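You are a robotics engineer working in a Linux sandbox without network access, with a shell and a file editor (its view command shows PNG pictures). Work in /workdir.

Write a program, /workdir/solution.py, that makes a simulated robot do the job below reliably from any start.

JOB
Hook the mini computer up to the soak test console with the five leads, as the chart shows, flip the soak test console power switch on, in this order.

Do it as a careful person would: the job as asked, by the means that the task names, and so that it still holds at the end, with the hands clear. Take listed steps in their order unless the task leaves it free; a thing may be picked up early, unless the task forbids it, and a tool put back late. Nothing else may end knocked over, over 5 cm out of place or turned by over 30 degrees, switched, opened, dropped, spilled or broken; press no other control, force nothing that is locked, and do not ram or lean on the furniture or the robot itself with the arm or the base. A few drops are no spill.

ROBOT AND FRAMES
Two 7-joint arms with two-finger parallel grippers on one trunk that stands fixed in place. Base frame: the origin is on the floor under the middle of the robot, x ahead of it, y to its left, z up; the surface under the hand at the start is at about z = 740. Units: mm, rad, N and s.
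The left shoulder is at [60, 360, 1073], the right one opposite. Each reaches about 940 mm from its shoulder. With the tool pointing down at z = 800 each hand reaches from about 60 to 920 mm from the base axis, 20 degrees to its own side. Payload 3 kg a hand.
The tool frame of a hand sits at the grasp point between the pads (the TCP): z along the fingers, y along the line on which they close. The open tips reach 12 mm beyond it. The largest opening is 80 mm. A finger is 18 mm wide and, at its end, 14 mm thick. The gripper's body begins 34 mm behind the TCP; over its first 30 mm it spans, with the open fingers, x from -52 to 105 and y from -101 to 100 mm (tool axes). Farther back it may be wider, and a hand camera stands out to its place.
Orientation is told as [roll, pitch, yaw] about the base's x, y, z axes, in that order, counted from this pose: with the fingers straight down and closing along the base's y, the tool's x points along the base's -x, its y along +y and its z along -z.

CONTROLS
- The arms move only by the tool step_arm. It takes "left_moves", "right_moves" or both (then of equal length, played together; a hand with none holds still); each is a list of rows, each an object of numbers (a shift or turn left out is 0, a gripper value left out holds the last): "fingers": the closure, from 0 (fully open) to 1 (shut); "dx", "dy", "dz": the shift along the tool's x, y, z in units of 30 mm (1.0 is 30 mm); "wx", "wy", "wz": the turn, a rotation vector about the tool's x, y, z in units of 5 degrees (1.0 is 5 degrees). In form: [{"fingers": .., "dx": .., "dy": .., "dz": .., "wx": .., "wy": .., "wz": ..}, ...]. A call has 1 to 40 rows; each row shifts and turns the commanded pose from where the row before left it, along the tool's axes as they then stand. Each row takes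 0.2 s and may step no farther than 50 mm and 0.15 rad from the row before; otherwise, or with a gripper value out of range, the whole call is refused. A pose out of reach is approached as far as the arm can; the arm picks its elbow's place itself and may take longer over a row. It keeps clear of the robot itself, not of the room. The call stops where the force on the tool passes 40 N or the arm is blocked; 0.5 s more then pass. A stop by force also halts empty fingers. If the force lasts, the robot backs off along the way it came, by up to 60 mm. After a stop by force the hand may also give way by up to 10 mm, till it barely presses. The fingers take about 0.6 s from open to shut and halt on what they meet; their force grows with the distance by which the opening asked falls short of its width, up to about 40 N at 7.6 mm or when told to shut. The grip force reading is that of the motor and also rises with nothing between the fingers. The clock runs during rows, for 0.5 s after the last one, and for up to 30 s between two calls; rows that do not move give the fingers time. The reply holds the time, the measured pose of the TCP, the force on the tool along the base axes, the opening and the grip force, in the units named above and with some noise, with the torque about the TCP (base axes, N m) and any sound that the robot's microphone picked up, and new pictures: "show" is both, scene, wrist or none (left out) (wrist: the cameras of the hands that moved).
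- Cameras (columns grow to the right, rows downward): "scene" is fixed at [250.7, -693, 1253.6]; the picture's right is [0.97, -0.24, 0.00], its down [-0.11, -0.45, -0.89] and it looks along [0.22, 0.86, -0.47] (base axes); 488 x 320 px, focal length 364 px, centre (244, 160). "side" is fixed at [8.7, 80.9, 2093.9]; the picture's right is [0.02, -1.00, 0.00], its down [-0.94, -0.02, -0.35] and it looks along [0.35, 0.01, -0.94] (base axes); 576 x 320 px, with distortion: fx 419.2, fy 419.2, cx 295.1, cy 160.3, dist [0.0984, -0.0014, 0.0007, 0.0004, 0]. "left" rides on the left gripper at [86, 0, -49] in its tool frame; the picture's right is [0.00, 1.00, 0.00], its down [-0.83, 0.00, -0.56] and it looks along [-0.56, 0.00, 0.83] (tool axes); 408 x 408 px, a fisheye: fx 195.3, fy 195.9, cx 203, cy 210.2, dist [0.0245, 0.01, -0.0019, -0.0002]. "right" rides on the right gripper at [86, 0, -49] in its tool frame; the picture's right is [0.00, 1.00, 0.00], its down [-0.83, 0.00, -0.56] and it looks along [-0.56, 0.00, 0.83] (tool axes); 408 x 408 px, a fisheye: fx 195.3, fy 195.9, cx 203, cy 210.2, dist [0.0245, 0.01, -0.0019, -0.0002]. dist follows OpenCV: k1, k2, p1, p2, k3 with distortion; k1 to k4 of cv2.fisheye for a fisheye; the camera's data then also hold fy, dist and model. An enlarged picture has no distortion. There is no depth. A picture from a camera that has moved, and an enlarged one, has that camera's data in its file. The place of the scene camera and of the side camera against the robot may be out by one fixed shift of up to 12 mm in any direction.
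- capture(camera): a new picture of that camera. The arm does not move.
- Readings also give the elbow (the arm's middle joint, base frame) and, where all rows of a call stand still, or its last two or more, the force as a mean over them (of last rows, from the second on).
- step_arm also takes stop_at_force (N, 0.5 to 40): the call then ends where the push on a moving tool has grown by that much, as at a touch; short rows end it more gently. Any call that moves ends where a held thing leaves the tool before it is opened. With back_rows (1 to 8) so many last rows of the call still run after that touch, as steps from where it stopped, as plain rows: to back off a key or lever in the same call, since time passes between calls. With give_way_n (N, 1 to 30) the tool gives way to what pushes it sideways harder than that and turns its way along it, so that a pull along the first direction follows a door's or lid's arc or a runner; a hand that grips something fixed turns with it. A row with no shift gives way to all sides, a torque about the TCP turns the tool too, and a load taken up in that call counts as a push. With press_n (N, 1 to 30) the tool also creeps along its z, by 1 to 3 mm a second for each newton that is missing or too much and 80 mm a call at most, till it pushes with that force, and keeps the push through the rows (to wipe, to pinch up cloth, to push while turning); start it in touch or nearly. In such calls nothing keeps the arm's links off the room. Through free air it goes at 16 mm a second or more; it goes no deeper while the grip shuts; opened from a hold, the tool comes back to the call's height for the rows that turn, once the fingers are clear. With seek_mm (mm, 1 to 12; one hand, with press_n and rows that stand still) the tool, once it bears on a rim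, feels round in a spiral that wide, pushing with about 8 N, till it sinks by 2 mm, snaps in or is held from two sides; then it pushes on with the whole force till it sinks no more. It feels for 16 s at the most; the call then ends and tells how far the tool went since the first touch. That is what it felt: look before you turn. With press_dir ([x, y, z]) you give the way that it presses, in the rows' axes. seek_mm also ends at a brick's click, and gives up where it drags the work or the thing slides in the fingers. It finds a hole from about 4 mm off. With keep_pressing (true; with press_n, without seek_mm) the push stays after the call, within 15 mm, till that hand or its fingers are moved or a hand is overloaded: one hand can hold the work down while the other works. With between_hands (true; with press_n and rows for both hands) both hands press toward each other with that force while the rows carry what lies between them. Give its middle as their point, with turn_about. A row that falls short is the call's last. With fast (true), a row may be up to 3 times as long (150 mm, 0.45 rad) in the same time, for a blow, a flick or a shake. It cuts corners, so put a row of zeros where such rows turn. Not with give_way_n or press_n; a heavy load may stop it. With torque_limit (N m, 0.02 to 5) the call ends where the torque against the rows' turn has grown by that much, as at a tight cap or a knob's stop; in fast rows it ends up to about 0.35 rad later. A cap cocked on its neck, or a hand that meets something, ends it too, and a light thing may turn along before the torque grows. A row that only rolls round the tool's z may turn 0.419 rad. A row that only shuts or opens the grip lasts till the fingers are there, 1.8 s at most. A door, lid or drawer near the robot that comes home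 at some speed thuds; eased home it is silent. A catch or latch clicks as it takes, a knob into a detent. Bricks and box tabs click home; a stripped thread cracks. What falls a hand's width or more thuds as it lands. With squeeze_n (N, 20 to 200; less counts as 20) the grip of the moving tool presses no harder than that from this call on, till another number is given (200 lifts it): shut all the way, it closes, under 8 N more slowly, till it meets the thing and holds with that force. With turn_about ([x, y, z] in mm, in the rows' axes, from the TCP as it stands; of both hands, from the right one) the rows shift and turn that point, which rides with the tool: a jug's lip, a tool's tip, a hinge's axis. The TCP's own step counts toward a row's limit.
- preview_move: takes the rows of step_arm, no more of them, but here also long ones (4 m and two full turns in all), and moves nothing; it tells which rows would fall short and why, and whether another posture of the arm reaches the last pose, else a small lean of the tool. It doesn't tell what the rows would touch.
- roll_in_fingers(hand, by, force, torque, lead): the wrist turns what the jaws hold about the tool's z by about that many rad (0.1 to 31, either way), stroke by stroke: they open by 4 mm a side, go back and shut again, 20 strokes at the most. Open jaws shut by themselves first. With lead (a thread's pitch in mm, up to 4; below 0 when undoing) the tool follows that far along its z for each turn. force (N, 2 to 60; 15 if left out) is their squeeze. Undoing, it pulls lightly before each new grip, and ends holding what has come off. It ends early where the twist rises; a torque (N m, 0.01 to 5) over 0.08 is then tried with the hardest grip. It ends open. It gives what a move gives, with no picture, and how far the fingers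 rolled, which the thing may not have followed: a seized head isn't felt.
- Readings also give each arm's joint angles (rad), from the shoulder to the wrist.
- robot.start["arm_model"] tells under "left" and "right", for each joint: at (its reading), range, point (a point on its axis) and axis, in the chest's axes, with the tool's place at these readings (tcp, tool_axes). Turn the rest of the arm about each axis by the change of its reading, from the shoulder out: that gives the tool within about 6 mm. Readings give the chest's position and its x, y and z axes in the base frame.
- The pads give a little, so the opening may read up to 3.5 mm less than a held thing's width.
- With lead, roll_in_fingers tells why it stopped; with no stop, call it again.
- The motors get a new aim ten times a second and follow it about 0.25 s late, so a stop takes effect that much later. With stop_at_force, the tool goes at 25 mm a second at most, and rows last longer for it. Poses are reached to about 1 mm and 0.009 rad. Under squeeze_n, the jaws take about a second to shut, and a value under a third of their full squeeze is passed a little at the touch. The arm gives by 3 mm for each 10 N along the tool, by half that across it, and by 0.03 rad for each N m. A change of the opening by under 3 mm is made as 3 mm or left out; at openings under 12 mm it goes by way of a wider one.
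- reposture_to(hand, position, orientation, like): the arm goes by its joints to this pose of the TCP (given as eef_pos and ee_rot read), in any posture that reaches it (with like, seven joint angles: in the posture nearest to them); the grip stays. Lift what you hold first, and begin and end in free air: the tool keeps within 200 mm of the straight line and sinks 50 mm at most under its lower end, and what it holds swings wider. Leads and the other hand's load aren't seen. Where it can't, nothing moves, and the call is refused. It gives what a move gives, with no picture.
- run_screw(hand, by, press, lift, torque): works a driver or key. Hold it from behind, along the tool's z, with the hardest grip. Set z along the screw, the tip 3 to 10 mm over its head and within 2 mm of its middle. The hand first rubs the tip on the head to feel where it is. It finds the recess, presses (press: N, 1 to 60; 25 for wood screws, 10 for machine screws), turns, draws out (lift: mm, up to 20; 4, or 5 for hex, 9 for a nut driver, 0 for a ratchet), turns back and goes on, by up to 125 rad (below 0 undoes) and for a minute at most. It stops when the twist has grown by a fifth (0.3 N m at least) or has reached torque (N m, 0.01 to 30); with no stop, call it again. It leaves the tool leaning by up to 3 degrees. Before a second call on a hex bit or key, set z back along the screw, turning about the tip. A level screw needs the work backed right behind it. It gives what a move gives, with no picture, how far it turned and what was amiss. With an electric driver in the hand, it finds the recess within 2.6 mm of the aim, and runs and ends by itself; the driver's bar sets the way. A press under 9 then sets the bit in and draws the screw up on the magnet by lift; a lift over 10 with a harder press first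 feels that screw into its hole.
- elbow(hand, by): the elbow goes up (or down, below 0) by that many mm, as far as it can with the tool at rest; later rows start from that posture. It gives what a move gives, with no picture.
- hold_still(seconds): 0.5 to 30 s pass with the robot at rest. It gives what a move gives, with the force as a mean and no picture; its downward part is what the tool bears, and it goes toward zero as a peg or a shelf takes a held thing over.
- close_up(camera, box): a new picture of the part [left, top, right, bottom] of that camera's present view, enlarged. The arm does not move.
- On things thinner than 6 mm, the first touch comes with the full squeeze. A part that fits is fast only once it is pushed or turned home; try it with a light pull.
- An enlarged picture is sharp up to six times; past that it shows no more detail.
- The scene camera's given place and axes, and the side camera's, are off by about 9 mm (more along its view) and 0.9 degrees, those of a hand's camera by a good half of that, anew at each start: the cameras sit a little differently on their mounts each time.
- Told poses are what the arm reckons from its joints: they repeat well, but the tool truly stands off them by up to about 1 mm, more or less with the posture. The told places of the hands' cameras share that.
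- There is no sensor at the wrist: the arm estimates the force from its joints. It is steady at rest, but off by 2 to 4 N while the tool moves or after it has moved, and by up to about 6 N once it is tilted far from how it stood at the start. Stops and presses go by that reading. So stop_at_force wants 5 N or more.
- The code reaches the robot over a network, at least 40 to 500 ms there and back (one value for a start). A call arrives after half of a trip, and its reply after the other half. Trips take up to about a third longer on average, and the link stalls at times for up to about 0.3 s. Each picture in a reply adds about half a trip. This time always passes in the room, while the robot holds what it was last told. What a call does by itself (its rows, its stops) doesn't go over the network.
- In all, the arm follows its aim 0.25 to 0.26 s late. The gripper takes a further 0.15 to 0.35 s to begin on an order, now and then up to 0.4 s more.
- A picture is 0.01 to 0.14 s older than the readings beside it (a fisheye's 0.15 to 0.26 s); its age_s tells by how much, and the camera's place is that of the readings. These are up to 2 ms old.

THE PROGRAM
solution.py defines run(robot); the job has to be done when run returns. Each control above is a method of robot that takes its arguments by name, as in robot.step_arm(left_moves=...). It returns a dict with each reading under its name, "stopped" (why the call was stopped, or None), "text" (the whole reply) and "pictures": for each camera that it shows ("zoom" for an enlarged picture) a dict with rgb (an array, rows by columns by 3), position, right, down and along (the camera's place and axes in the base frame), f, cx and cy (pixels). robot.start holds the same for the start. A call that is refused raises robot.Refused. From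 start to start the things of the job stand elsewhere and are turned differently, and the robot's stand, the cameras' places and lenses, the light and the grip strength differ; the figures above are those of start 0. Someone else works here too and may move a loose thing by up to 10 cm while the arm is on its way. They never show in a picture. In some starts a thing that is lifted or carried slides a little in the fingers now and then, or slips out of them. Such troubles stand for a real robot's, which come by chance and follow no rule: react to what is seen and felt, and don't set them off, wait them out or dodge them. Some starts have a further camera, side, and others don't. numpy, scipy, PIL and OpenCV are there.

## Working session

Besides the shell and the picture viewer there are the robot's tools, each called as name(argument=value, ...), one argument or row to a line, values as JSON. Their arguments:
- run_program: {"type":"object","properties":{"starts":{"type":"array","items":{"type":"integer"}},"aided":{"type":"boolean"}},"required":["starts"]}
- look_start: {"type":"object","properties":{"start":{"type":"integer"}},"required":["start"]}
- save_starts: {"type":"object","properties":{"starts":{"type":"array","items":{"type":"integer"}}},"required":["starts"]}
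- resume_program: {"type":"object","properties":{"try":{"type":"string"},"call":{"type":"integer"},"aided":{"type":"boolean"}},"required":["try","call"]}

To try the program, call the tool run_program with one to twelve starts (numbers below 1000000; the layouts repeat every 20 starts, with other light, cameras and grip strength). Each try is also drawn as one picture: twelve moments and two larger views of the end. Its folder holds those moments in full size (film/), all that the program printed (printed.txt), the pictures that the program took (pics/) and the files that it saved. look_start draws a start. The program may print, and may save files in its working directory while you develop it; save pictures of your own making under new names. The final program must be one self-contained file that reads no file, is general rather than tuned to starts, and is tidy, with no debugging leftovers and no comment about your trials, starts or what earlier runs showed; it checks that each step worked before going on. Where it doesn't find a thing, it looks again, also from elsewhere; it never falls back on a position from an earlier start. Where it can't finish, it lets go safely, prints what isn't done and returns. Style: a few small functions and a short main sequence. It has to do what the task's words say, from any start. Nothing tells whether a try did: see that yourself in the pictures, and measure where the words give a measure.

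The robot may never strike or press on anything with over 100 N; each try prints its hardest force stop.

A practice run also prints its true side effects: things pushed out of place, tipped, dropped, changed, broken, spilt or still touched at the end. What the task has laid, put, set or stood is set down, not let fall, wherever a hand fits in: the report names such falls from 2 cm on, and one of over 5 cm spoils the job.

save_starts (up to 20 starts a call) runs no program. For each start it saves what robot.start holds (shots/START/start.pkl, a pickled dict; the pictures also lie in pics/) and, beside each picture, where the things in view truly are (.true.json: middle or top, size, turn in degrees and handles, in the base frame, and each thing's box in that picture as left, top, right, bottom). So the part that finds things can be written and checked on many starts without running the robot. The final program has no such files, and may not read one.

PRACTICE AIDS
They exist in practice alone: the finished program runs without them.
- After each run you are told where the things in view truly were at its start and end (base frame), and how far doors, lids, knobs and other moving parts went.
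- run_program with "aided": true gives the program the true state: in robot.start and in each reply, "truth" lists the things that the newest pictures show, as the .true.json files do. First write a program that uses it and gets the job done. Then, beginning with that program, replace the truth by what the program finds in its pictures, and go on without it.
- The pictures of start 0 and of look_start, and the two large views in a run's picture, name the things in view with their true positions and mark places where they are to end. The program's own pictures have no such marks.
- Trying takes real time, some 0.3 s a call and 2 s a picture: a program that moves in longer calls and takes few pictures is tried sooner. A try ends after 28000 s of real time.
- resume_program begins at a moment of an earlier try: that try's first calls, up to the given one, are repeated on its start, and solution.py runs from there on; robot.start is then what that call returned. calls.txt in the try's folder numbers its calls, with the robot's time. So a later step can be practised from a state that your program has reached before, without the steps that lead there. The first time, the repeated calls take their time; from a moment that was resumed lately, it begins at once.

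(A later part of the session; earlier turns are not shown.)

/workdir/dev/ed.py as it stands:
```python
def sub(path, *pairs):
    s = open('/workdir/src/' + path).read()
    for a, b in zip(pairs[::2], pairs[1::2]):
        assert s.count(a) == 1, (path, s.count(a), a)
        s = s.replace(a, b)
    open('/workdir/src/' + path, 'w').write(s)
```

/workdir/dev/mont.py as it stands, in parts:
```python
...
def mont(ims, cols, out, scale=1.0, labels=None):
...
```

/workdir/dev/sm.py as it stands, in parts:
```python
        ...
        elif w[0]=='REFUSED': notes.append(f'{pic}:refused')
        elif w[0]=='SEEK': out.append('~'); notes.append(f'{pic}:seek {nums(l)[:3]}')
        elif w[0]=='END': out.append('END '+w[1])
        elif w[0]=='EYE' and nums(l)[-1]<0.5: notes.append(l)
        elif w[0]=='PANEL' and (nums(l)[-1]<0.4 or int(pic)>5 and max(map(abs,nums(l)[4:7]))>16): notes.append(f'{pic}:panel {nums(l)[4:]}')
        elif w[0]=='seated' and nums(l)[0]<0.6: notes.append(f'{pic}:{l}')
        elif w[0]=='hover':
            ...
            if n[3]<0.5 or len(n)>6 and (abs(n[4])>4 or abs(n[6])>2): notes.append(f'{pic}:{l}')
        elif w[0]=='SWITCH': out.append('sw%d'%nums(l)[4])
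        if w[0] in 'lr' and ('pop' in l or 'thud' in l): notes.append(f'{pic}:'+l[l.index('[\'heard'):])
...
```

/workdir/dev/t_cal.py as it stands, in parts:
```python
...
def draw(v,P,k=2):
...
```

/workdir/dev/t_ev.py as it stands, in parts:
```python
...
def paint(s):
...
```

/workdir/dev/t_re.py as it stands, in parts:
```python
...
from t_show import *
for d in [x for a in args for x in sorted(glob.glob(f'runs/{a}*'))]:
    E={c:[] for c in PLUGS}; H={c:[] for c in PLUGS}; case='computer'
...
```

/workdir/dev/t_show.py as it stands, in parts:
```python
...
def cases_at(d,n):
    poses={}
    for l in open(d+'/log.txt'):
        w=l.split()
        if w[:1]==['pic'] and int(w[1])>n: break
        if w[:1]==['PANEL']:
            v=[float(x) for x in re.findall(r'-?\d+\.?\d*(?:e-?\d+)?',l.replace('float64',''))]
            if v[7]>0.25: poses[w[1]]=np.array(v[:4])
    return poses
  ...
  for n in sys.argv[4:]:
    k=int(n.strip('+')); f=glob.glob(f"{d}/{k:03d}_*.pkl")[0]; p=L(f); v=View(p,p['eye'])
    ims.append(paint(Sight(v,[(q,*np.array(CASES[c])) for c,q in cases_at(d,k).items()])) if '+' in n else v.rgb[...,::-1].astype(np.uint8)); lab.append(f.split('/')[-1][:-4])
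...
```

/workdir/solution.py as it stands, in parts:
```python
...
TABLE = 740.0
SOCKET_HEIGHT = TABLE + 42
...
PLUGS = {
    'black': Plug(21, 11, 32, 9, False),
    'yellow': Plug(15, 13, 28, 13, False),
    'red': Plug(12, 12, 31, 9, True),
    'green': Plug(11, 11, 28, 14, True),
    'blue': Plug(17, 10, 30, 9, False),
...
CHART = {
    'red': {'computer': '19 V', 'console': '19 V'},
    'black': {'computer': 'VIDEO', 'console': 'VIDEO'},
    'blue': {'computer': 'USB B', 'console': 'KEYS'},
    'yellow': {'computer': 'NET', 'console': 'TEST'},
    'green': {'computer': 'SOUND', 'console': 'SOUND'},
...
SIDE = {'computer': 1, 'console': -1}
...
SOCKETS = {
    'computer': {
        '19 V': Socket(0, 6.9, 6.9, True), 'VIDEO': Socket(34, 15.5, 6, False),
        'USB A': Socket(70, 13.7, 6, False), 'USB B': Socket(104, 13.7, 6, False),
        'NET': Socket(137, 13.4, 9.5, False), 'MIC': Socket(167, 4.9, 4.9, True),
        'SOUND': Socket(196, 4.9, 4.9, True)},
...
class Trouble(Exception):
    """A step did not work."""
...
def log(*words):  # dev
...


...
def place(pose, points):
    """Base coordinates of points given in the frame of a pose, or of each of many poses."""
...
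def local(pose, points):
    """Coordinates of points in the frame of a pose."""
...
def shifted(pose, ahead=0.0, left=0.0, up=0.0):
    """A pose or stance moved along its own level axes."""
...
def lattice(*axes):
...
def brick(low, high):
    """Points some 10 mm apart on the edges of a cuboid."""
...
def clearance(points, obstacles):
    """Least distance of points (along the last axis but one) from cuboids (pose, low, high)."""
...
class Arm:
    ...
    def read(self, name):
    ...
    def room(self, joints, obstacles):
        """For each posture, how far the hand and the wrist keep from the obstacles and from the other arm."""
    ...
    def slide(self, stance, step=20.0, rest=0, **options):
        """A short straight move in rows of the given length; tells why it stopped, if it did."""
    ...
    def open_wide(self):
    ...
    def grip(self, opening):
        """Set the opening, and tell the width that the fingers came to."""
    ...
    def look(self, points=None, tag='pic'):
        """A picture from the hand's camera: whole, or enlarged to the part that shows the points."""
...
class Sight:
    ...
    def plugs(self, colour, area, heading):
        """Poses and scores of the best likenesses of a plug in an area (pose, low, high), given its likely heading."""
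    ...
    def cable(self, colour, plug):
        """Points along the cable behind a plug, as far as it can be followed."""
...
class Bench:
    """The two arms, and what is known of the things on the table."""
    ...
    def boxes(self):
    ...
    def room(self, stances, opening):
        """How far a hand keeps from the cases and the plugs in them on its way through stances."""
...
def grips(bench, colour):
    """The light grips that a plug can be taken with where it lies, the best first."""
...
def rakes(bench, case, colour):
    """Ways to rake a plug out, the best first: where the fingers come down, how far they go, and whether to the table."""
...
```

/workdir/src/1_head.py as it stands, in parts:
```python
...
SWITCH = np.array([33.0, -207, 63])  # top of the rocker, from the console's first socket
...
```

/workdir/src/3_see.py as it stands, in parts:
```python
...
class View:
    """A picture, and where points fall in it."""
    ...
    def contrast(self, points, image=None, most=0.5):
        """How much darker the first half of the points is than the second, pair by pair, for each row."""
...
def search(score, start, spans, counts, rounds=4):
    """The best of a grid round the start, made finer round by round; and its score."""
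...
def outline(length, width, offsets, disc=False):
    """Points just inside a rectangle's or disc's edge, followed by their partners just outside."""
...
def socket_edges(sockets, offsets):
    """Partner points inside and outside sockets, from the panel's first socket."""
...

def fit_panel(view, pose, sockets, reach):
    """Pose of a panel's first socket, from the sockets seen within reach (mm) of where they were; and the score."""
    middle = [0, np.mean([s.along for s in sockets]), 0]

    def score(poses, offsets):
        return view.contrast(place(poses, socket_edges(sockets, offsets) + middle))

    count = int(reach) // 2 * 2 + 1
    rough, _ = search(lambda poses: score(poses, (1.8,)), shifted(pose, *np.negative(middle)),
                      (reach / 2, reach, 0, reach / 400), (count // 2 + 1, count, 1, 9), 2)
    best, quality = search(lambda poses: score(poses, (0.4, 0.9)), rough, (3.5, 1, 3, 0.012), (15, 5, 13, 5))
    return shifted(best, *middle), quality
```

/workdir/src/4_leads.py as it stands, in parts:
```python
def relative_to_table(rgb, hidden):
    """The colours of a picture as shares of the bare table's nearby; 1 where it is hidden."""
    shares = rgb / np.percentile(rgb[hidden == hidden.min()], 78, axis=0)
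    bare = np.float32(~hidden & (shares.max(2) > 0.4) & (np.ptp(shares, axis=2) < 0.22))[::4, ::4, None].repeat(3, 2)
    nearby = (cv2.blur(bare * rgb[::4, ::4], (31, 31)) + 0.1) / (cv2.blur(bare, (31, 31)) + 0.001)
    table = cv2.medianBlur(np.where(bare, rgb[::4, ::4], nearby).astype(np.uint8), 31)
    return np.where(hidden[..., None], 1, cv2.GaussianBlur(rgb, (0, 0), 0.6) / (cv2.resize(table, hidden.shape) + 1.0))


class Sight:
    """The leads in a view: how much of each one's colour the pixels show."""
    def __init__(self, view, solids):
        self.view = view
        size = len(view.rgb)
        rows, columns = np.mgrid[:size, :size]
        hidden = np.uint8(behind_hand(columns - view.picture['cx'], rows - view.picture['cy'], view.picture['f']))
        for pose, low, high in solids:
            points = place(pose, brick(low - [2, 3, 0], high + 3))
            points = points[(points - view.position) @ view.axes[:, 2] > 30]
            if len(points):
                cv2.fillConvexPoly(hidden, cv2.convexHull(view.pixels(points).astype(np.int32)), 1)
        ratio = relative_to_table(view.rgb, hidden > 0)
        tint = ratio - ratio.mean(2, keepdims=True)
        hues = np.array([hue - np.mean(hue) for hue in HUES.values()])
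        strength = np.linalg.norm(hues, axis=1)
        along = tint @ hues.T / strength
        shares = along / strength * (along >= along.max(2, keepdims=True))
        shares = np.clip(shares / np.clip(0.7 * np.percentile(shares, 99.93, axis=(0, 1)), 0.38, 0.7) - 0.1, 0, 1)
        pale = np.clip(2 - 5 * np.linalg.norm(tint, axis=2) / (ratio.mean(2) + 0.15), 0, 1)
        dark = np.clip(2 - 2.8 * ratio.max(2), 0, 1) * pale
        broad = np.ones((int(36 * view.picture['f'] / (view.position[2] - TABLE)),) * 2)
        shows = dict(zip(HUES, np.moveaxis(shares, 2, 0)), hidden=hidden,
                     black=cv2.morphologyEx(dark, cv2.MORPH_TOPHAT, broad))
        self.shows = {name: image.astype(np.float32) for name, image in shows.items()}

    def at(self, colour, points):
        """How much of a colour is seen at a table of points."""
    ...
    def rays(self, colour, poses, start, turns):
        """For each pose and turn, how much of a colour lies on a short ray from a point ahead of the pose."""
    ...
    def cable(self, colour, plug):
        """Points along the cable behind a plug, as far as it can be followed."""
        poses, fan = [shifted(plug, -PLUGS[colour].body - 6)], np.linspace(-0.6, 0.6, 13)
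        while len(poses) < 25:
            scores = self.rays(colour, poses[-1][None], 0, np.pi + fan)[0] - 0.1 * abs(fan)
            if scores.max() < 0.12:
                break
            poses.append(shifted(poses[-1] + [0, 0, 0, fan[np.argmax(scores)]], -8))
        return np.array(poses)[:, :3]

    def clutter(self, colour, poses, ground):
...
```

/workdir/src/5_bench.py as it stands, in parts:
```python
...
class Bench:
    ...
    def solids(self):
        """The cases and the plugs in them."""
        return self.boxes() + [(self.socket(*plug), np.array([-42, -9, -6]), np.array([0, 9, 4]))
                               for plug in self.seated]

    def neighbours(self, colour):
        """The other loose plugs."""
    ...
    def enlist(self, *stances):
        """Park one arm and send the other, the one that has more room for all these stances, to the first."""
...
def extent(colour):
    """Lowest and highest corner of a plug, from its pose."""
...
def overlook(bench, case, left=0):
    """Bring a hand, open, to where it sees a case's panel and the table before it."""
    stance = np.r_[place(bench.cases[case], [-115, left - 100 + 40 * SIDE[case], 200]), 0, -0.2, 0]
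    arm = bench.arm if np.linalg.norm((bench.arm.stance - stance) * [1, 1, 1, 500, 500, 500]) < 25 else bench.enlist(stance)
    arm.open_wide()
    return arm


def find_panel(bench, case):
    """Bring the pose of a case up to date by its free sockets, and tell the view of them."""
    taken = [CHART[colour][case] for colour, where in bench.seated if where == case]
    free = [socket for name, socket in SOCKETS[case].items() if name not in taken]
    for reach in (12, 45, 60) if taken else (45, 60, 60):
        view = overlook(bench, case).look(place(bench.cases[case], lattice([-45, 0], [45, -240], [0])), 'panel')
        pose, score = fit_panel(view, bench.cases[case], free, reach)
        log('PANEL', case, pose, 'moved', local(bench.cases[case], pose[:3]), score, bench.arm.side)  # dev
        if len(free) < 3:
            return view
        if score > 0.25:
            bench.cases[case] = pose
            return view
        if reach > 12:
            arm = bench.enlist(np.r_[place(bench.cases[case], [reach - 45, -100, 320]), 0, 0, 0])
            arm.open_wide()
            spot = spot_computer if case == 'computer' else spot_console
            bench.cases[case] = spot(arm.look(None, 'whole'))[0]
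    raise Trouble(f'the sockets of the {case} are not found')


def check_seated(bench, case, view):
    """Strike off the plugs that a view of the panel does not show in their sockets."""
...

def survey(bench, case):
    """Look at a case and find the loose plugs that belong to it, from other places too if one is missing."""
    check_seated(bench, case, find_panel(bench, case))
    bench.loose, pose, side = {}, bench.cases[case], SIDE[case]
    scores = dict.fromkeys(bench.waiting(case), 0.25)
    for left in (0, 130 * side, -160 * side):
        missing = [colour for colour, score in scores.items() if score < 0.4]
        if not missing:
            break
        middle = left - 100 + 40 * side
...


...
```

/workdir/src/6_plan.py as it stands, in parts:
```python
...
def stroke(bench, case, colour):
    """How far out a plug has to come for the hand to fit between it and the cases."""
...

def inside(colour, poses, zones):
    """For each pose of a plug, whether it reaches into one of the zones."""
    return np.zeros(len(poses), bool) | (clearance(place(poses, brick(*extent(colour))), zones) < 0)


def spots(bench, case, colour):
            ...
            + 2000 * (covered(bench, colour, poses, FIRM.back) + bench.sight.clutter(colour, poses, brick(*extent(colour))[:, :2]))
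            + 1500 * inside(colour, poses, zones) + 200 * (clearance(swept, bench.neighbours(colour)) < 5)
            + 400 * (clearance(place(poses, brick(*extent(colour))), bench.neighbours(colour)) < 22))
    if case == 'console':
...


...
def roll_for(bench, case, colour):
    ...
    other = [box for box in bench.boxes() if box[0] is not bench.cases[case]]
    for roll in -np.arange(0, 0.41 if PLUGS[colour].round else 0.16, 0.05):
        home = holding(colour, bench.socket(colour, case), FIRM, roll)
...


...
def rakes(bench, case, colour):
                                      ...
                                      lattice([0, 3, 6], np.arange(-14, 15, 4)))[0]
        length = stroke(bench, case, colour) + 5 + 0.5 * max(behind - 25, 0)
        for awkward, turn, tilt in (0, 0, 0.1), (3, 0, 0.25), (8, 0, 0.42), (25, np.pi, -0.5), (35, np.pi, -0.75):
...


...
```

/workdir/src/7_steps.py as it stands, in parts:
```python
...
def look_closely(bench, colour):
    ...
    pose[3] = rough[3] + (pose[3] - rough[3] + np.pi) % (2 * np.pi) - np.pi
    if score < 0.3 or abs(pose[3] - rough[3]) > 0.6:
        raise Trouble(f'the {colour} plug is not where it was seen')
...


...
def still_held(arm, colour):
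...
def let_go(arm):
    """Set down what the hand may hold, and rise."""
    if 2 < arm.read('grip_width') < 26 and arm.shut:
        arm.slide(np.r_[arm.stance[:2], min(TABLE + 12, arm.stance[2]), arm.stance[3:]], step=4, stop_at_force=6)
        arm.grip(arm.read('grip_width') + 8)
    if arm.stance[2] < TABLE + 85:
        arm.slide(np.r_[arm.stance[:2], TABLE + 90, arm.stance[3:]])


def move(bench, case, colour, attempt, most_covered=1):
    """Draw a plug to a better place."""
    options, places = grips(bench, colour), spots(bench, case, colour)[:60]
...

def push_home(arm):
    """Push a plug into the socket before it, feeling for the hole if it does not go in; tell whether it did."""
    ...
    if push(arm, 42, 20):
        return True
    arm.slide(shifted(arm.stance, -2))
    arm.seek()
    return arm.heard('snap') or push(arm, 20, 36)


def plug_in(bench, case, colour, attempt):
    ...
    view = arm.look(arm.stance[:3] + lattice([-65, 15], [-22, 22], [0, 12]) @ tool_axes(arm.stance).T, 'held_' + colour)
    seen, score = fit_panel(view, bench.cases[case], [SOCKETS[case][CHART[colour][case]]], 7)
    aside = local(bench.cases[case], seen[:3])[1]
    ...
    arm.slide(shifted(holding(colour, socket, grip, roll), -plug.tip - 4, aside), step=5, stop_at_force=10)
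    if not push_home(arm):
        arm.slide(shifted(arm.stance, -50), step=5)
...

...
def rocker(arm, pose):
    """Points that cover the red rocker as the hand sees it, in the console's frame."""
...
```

View /workdir/v/a.png

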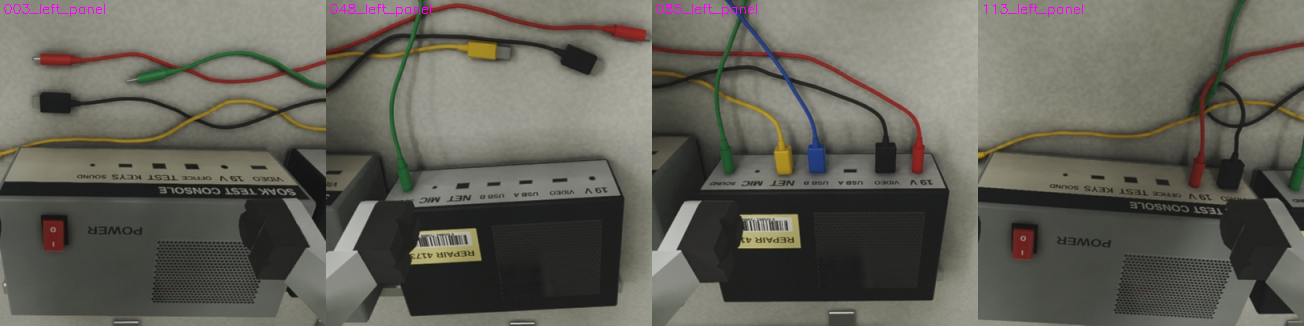

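```bash
cd /workdir; cp -r src /tmp/src_027; python - <<'E'
import sys; sys.path.insert(0,'dev')
from ed import sub
s=open('src/3_see.py').read()
a=s.index('def fit_panel')
open('src/3_see.py','w').write(s[:a]+'''def fit_panel(view, pose, reach, free, filled=()):
    """Pose and score of a panel within reach (mm) of a pose, by its free sockets and the plugs in the filled ones.

    A filled one is given as the socket, its plug, and how much of that plug's colour the pixels show.
    """
    middle = np.array([0, np.mean([socket.along for socket in free + [item[0] for item in filled]]), 0])

    def score(poses, offsets):
        total = len(free) * view.contrast(place(poses, socket_edges(free, offsets) + middle))
        for socket, plug, shows in filled:
            edge = outline(plug.body + 7, plug.width, (2,)) - [plug.body / 2, socket.along]
            total += view.contrast(place(poses, np.insert(edge, 2, 0, axis=1) + middle), -shows, 1.0)
        return total / (len(free) + len(filled))

    count = int(reach) // 2 * 2 + 1
    rough, _ = search(lambda poses: score(poses, (1.8,)), shifted(pose, *-middle),
                      (reach / 2, reach, 0, reach / 400), (count // 2 + 1, count, 1, 9), 2)
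    best, quality = search(lambda poses: score(poses, (0.4, 0.9)), rough, (3.5, 1, 3, 0.012), (15, 5, 13, 5))
    log('  fit z', best[2])  # dev
    best[2] = SOCKET_HEIGHT
    return shifted(best, *middle), quality


''')
sub('4_leads.py',
'''as shares of the bare table's nearby; 1 where it is hidden."""''', '''as shares of those of the bare table nearby."""''',
"    return np.where(hidden[..., None], 1, cv2.GaussianBlur(rgb, (0, 0), 0.6) / (cv2.resize(table, hidden.shape) + 1.0))",
"    return cv2.GaussianBlur(rgb, (0, 0), 0.6) / (cv2.resize(table, hidden.shape) + 1.0)",
"""        shares = along / strength * (along >= along.max(2, keepdims=True))
""",
"""        scale = view.picture['f'] / (view.position[2] - TABLE)
        deep = cv2.erode(hidden, np.ones((int(20 * scale),) * 2))
        shares = along / strength * (along >= along.max(2, keepdims=True)) * (1 - deep[..., None])
""",
"""        dark = np.clip(2 - 2.8 * ratio.max(2), 0, 1) * pale
        broad = np.ones((int(36 * view.picture['f'] / (view.position[2] - TABLE)),) * 2)
""",
"""        dark = np.clip(2 - 2.8 * ratio.max(2), 0, 1) * pale * (1 - hidden)
""",
"cv2.MORPH_TOPHAT, broad))", "cv2.MORPH_TOPHAT, np.ones((int(36 * scale),) * 2)))",
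"""        while len(poses) < 25:
            scores = self.rays(colour, poses[-1][None], 0, np.pi + fan)[0] - 0.1 * abs(fan)
            if scores.max() < 0.12:
                break
            poses.append(shifted(poses[-1] + [0, 0, 0, fan[np.argmax(scores)]], -8))
        return np.array(poses)[:, :3]
""",
"""        seen = 1
        while len(poses) < min(seen + 4, 25):
            scores = self.rays(colour, poses[-1][None], 0, np.pi + fan)[0] - 0.1 * abs(fan)
            poses.append(shifted(poses[-1] + [0, 0, 0, fan[np.argmax(scores)]], -8))
            seen = len(poses) if scores.max() > 0.12 else seen
        return np.array(poses)[:seen, :3]
""")
s=open('src/5_bench.py').read()
a=s.index('def find_panel'); b=s.index('def survey')
open('src/5_bench.py','w').write(s[:a]+'''def read_panel(bench, case, view):
    """Bring a case's pose and the plugs in it up to date by a view of its panel; tell whether that shows it."""
    sight = Sight(view, [])
    filled = {colour: SOCKETS[case][CHART[colour][case]] for colour, where in bench.seated if where == case}
    free = [socket for socket in SOCKETS[case].values() if socket not in filled.values()]
    pose, score = fit_panel(view, bench.cases[case], 50, free,
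                            [(socket, PLUGS[colour], sight.shows[colour]) for colour, socket in filled.items()])
    log('PANEL', case, pose, 'moved', local(bench.cases[case], pose[:3]), score, bench.arm.side)  # dev
    if score < 0.35:
        return False
    bench.cases[case] = pose
    for colour in filled:
        top = place(bench.socket(colour, case), lattice([-26, -20, -14], [-3, 0, 3], [PLUGS[colour].height / 2]))[None]
        log('  seated', colour, float(sight.at(colour, top).mean()), float(sight.at('hidden', top).mean()))  # dev
        if sight.at(colour, top).mean() + sight.at('hidden', top).mean() < 0.25:
            bench.seated.remove((colour, case))
    return True


def find_panel(bench, case):
    """Look at a case's panel; if it is not where it was, look for the case from higher up."""
    for ahead in (0, 40, -40):
        view = overlook(bench, case).look(place(bench.cases[case], lattice([-45, 10], [45, -240], [0])), 'panel')
        if read_panel(bench, case, view):
            return
        arm = bench.enlist(np.r_[place(bench.cases[case], [ahead, -100, 320]), 0, 0, 0])
        arm.open_wide()
        bench.cases[case] = (spot_computer if case == 'computer' else spot_console)(arm.look(None, 'whole'))[0]
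    raise Trouble(f'the sockets of the {case} are not found')


'''+s[b:])
sub('5_bench.py', "    check_seated(bench, case, find_panel(bench, case))\n", "    find_panel(bench, case)\n", "[-115, left", "[-103, left")
sub('6_plan.py',
'''def inside(colour, poses, zones):
    """For each pose of a plug, whether it reaches into one of the zones."""
    return np.zeros(len(poses), bool) | (clearance(place(poses, brick(*extent(colour))), zones) < 0)''',
'''def inside(colour, poses, zones, margin=0):
    """For each pose of a plug, whether it comes within a margin of one of the zones."""
    return np.zeros(len(poses), bool) | (clearance(place(poses, brick(*extent(colour))), zones) < margin)''',
"+ 1500 * inside(colour, poses, zones) +", "+ 1300 * inside(colour, poses, zones) + 300 * inside(colour, poses, zones, 8) +",
"+ 400 * (clearance(place(poses, brick(*extent(colour))), bench.neighbours(colour)) < 22))", "+ 400 * inside(colour, poses, bench.neighbours(colour), 22))",
"0.41 if PLUGS[colour].round else 0.16", "0.41 if PLUGS[colour].round else 0.06")
sub('7_steps.py',
"if score < 0.3 or abs(pose[3] - rough[3]) > 0.6:", "if score < 0.5 or abs(pose[3] - rough[3]) > 0.6:",
"""    if 2 < arm.read('grip_width') < 26 and arm.shut:
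        arm.slide(np.r_[arm.stance[:2], min(TABLE + 12, arm.stance[2]), arm.stance[3:]], step=4, stop_at_force=6)
        arm.grip(arm.read('grip_width') + 8)
    if arm.stance[2] < TABLE + 85:
""",
"""    if arm.stance[2] < TABLE + 85:
        if arm.shut and arm.read('grip_width') > 5:
            arm.slide(np.r_[arm.stance[:2], min(TABLE + 12, arm.stance[2]), arm.stance[3:]], step=4, stop_at_force=6)
        if arm.shut:
            arm.grip(arm.read('grip_width') + 9)
""",
"def push_home(arm):", "def push_home(arm, colour):",
"""        return True
    arm.slide(shifted(arm.stance, -2))""", """        return True
    still_held(arm, colour)
    arm.slide(shifted(arm.stance, -2))""",
"if not push_home(arm):", "if not push_home(arm, colour):",
"fit_panel(view, bench.cases[case], [SOCKETS[case][CHART[colour][case]]], 7)", "fit_panel(view, bench.cases[case], 10, [SOCKETS[case][CHART[colour][case]]])")
E
dev/build.sh; cat > dev/t_pan.py <<'E'
# re-run the panel tracking over a run's saved panel pictures
import sys; args=sys.argv[1:]; sys.argv=['','024']
from t_show import *
import solution, types
solution.log=lambda *a: None
for d in [x for a in args for x in sorted(glob.glob(f'runs/{a}*'))]:
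    poses={}; out=[]; t0=time.time(); n=0
    lines=open(d+'/log.txt').read().split('\n'); k=0; seated=set(); cur=None; last=None; lo=1; se=1
    for l in lines:
        w=l.split()
        if w[:1]==['pic']: k=int(w[1])
        if w[:2]==['STEP','plug_in']: cur=(w[2],w[3])
        if 'snap' in l and w[0] in 'lr': seated.add(cur); last=cur
        if w[:1]==['PANEL'] and k<(52 if d.endswith('027_start12') else 999):
            case=w[1]; old=np.array([float(x) for x in re.findall(r'-?\d+\.?\d*(?:e-?\d+)?',l)][:8])
            if case in poses and not last: continue
            p=L(glob.glob(f'{d}/{k:03d}_*.pkl')[0]); v=View(p,p['eye']); s=Sight(v,[])
            filled={c:SOCKETS[case][CHART[c][case]] for c,wh in seated if wh==case}
            free=[q for q in SOCKETS[case].values() if q not in filled.values()]
            pose,sc=fit_panel(v,poses.get(case,np.r_[old[:2],782,old[3]]),50,free,[(q,PLUGS[c],s.shows[c]) for c,q in filled.items()]); n+=1
            poses[case]=pose; last=None; lo=min(lo,sc)
            fills=[]
            for c,q in filled.items():
                top=place(shifted(pose,left=-q.along),lattice([-26,-20,-14],[-3,0,3],[PLUGS[c].height/2]))[None]
                fills.append(s.at(c,top).mean()+s.at('hidden',top).mean())
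            se=min([se]+fills)
            tr=[local(shifted(pose,left=-q.along),t['centre'])[:2]+[t['size'][2]/2-PLUGS[c].tip+PLUGS[c].tip*0,0] for c,q in filled.items() for t in p['truth'] if t['name'].startswith(c) and 'plug' in t['name'] and t['centre'][2]>775 and abs(local(pose,t['centre'])[1]+q.along)<15]
            out.append(f"{len(filled)}:{sc:.2f}"+(str(np.round(np.mean(tr,0)).astype(int)).replace(' ',',').replace(',,',',').replace('[,','[') if tr else ''))
    print(d[5:],' '.join(out),'min fill %.2f'%se,'%.1fs'%((time.time()-t0)/n))
E
python dev/t_pan.py 027 025_start4
```

```text
027_start12 0:0.51 0:0.47 1:0.49[5,1] 2:0.57[4,1] 3:0.50[3,1] 4:0.52[3,1] 5:0.55[2,2] min fill 0.91 0.4s
027_start13 0:0.74 0:0.64 1:0.59[3,1] 2:0.58[3,1] 3:0.58[3,0] 4:0.58[3,1] 5:0.57[3,0] 1:0.68[0,-2] 2:0.66[1,-3] 3:0.63[1,-3] 4:0.62[1,-2] 5:0.60[1,-2] min fill 0.86 0.3s
027_start18 0:0.61 0:0.58 1:0.57[2,3] 2:0.55[3,2] 3:0.55[-1,-2] 4:0.55[3,3] 5:0.55[2,3] 1:0.60[0,2] 2:0.60[0,3] 3:0.59[0,3] 4:0.59[0,3] 5:0.57[1,3] min fill 0.97 0.3s
027_start2 0:0.63 0:0.58 1:0.61[3,2] 2:0.60[3,2] 3:0.59[3,1] 4:0.60[3,1] 5:0.55[2,1] 1:0.60[0,1] 2:0.60[1,1] 3:0.59[1,1] 4:0.60[1,2] 5:0.59[1,2] min fill 0.83 0.3s
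027_start6 0:0.68 0:0.61 1:0.55[3,1] 2:0.64[0,-1] 3:0.63[0,-1] 4:0.58[4,1] 5:0.58[3,1] 1:0.64[3,0] 2:0.62[3,1] 3:0.60[3,1] 4:0.61[3,1] 5:0.59[3,1] min fill 0.87 0.3s
027_start7 0:0.63 0:0.61 1:0.60[1,0] 2:0.59[2,1] 3:0.56[3,1] 4:0.58[2,0] 5:0.59[2,0] 1:0.61[3,1] 2:0.53[3,0] min fill 0.83 0.3s
025_start4 0:0.62 0:0.56 1:0.56[2,1] 2:0.55[2,1] 3:0.56[2,0] 4:0.55[2,0] 5:0.56[2,0] 1:0.55[0,-1] 2:0.59[1,0] 3:0.57[1,-1] 4:0.58[0,0] 5:0.58[0,0] min fill 0.96 0.3s
```

```bash
cd /workdir; cat > dev/t_rk.py <<'E'
import sys; run,k,case,colour=sys.argv[1:5]; sys.argv=['',run]
from t_show import *
import solution; solution.log=lambda *a: None
k=int(k); b=Bench.__new__(Bench); b.cases=cases_at(d,k); b.seated={(c,'computer') for c in PLUGS} if case=='console' else set()
p=L(glob.glob(f'{d}/{k:03d}_*.pkl')[0]); v=View(p,p['eye']); b.sight=Sight(v,b.boxes()); m=-100+40*SIDE[case]; b.edge={case:200}
b.loose={}
for c in PLUGS:
    q,sc=b.sight.plugs(c,(b.cases[case],(-265,m-250),(50,m+250)),1.2*SIDE[case])[0]; b.loose[c]=q; print(c,local(b.cases[case],q[:3]),round(q[3],2),round(sc,2),len(b.sight.cable(c,q)),len(grips(b,c)))
for st,l,t in rakes(b,case,colour)[:6]: print(local(b.cases[case],st[:3]),st[3:],l,t,b.room([st],0))
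P=np.vstack([b.sight.cable(c,q) for c,q in b.loose.items()])
mont([draw(v,P,2),cv2.resize(paint(b.sight),None,fx=2,fy=2)],2,'v/a.png',0.7)
E
python dev/t_rk.py 027_start7 100 console yellow; python dev/t_rk.py 027_start7 5 computer yellow
```

```text
black [-130.44 -195.32  -34.76] -2.07 0.81 25 23
yellow [  16.6  -299.11  -33.76] -1.26 0.59 25 0
red [-125.46  -92.48  -34.26] -1.73 0.74 22 25
green [-76.51 -32.84 -34.76] 0.23 0.64 25 20
blue [-213.96 -207.12  -35.26] -1.5 0.85 25 25
[ -18.5  -177.17  -26.08] [ 3.13 -0.75  0.  ] -168.5 True 3.4556273499501913
[ -20.26 -169.37  -26.08] [ 3.13 -0.75  0.  ] -172.5 True 3.4556273499501913
[ -23.78 -153.49  -26.08] [ 3.13 -0.75  0.  ] -180.5 True 3.479506317471023
[ -22.02 -161.43  -26.08] [ 3.13 -0.75  0.  ] -176.5 True 3.4556273499501913
[ -16.74 -184.98  -26.08] [ 3.13 -0.75  0.  ] -164.5 True 1.97368226677409
[ -24.75 -145.55  -26.08] [ 3.13 -0.75  0.  ] -184.5 True 3.720593281104323
black [-35.44   2.77 -36.5 ] 1.55 0.7 25 0
yellow [  -7.97 -101.1   -35.5 ] 1.34 0.71 25 0
red [-79.2    6.97 -36.  ] 1.43 0.74 25 0
green [-52.98  94.41 -36.5 ] 1.49 0.71 25 19
blue [-192.57  -33.01  -37.  ] 1.52 0.84 25 25
[ -14.34 -173.75  -26.08] [ 3.13 -0.75  0.  ] -120.5 True -0.4201702959732339
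[ -15.29 -181.74  -26.08] [ 3.13 -0.75  0.  ] -124.5 True 0.5253429254041035
[ -16.24 -189.69  -26.08] [ 3.13 -0.75  0.  ] -128.5 True 1.4708561467814074
[ -12.41 -205.44  -26.37] [-0.01  0.42  0.  ] 136.5 True -0.7785321338931226
[ -12.5  -189.69  -26.15] [ 3.13 -0.5   0.  ] -128.5 True -1.1552303275165172
[ -13.4  -165.8   -26.08] [ 3.13 -0.75  0.  ] -116.5 True -1.3656835173505375
```

View /workdir/v/a.png

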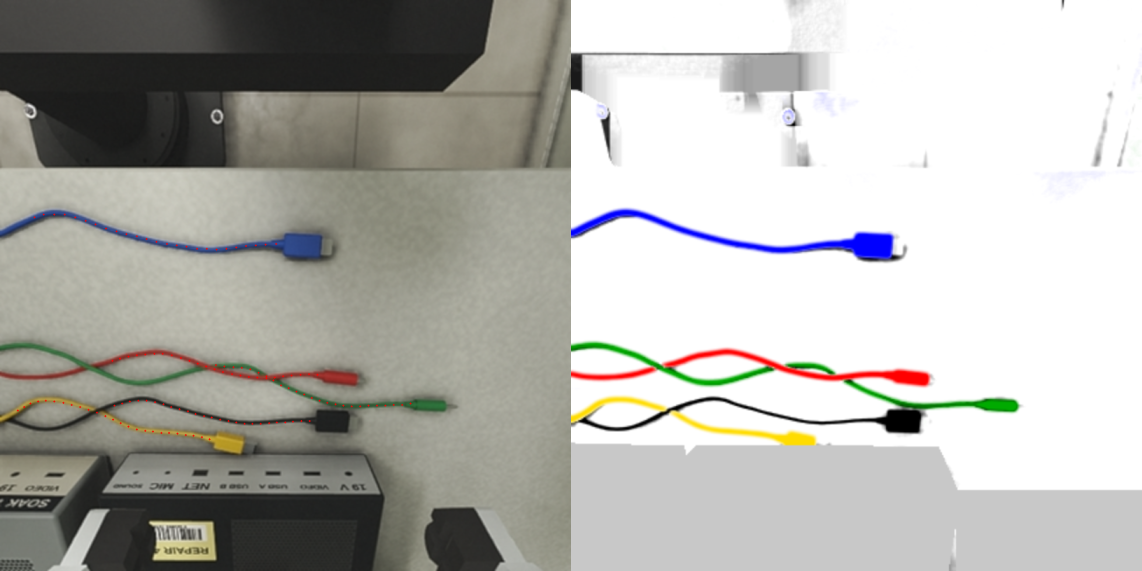

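```bash
cd /workdir; python - <<'E'
import sys; sys.path.insert(0,'dev')
from ed import sub
sub('6_plan.py', "length = stroke(bench, case, colour) + 5 + 0.5 * max(behind - 25, 0)", "length = min(stroke(bench, case, colour) + 5 + 0.5 * max(behind - 25, 0), max(edge + 135, 35))")
sub('5_bench.py',
'''        """The cases and the plugs in them."""
        return self.boxes() + [(self.socket(*plug), np.array([-42, -9, -6]), np.array([0, 9, 4]))
                               for plug in self.seated]
''',
'''        """The cases, the plugs in them and the rocker."""
        plugs = [(self.socket(*plug), np.array([-42, -9, -6]), np.array([0, 9, 4])) for plug in self.seated]
        return self.boxes() + plugs + [(self.cases['console'], SWITCH - [12, 10, 12], SWITCH + [18, 10, 2])]
''')
E
dev/build.sh
sed -i "s/elif w\[0\]=='SEEK': out.append('~'); notes.append(f'{pic}:seek {nums(l)\[:3\]}')/elif w[0]=='SEEK': out.append('~')/; s/nums(l)\[-1\]<0.4 or int(pic)>5 and max(map(abs,nums(l)\[4:7\]))>16/nums(l)[-1]<0.45 or int(pic)>5 and max(map(abs,nums(l)[4:7]))>28/; s/out.append('sw%d'%nums(l)\[4\])/out.append('sw')/; s/w\[0\]=='seated' and nums(l)\[0\]<0.6/w[0]=='seated' and sum(nums(l))<0.6/" dev/sm.py
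```

```text
(no output)
```

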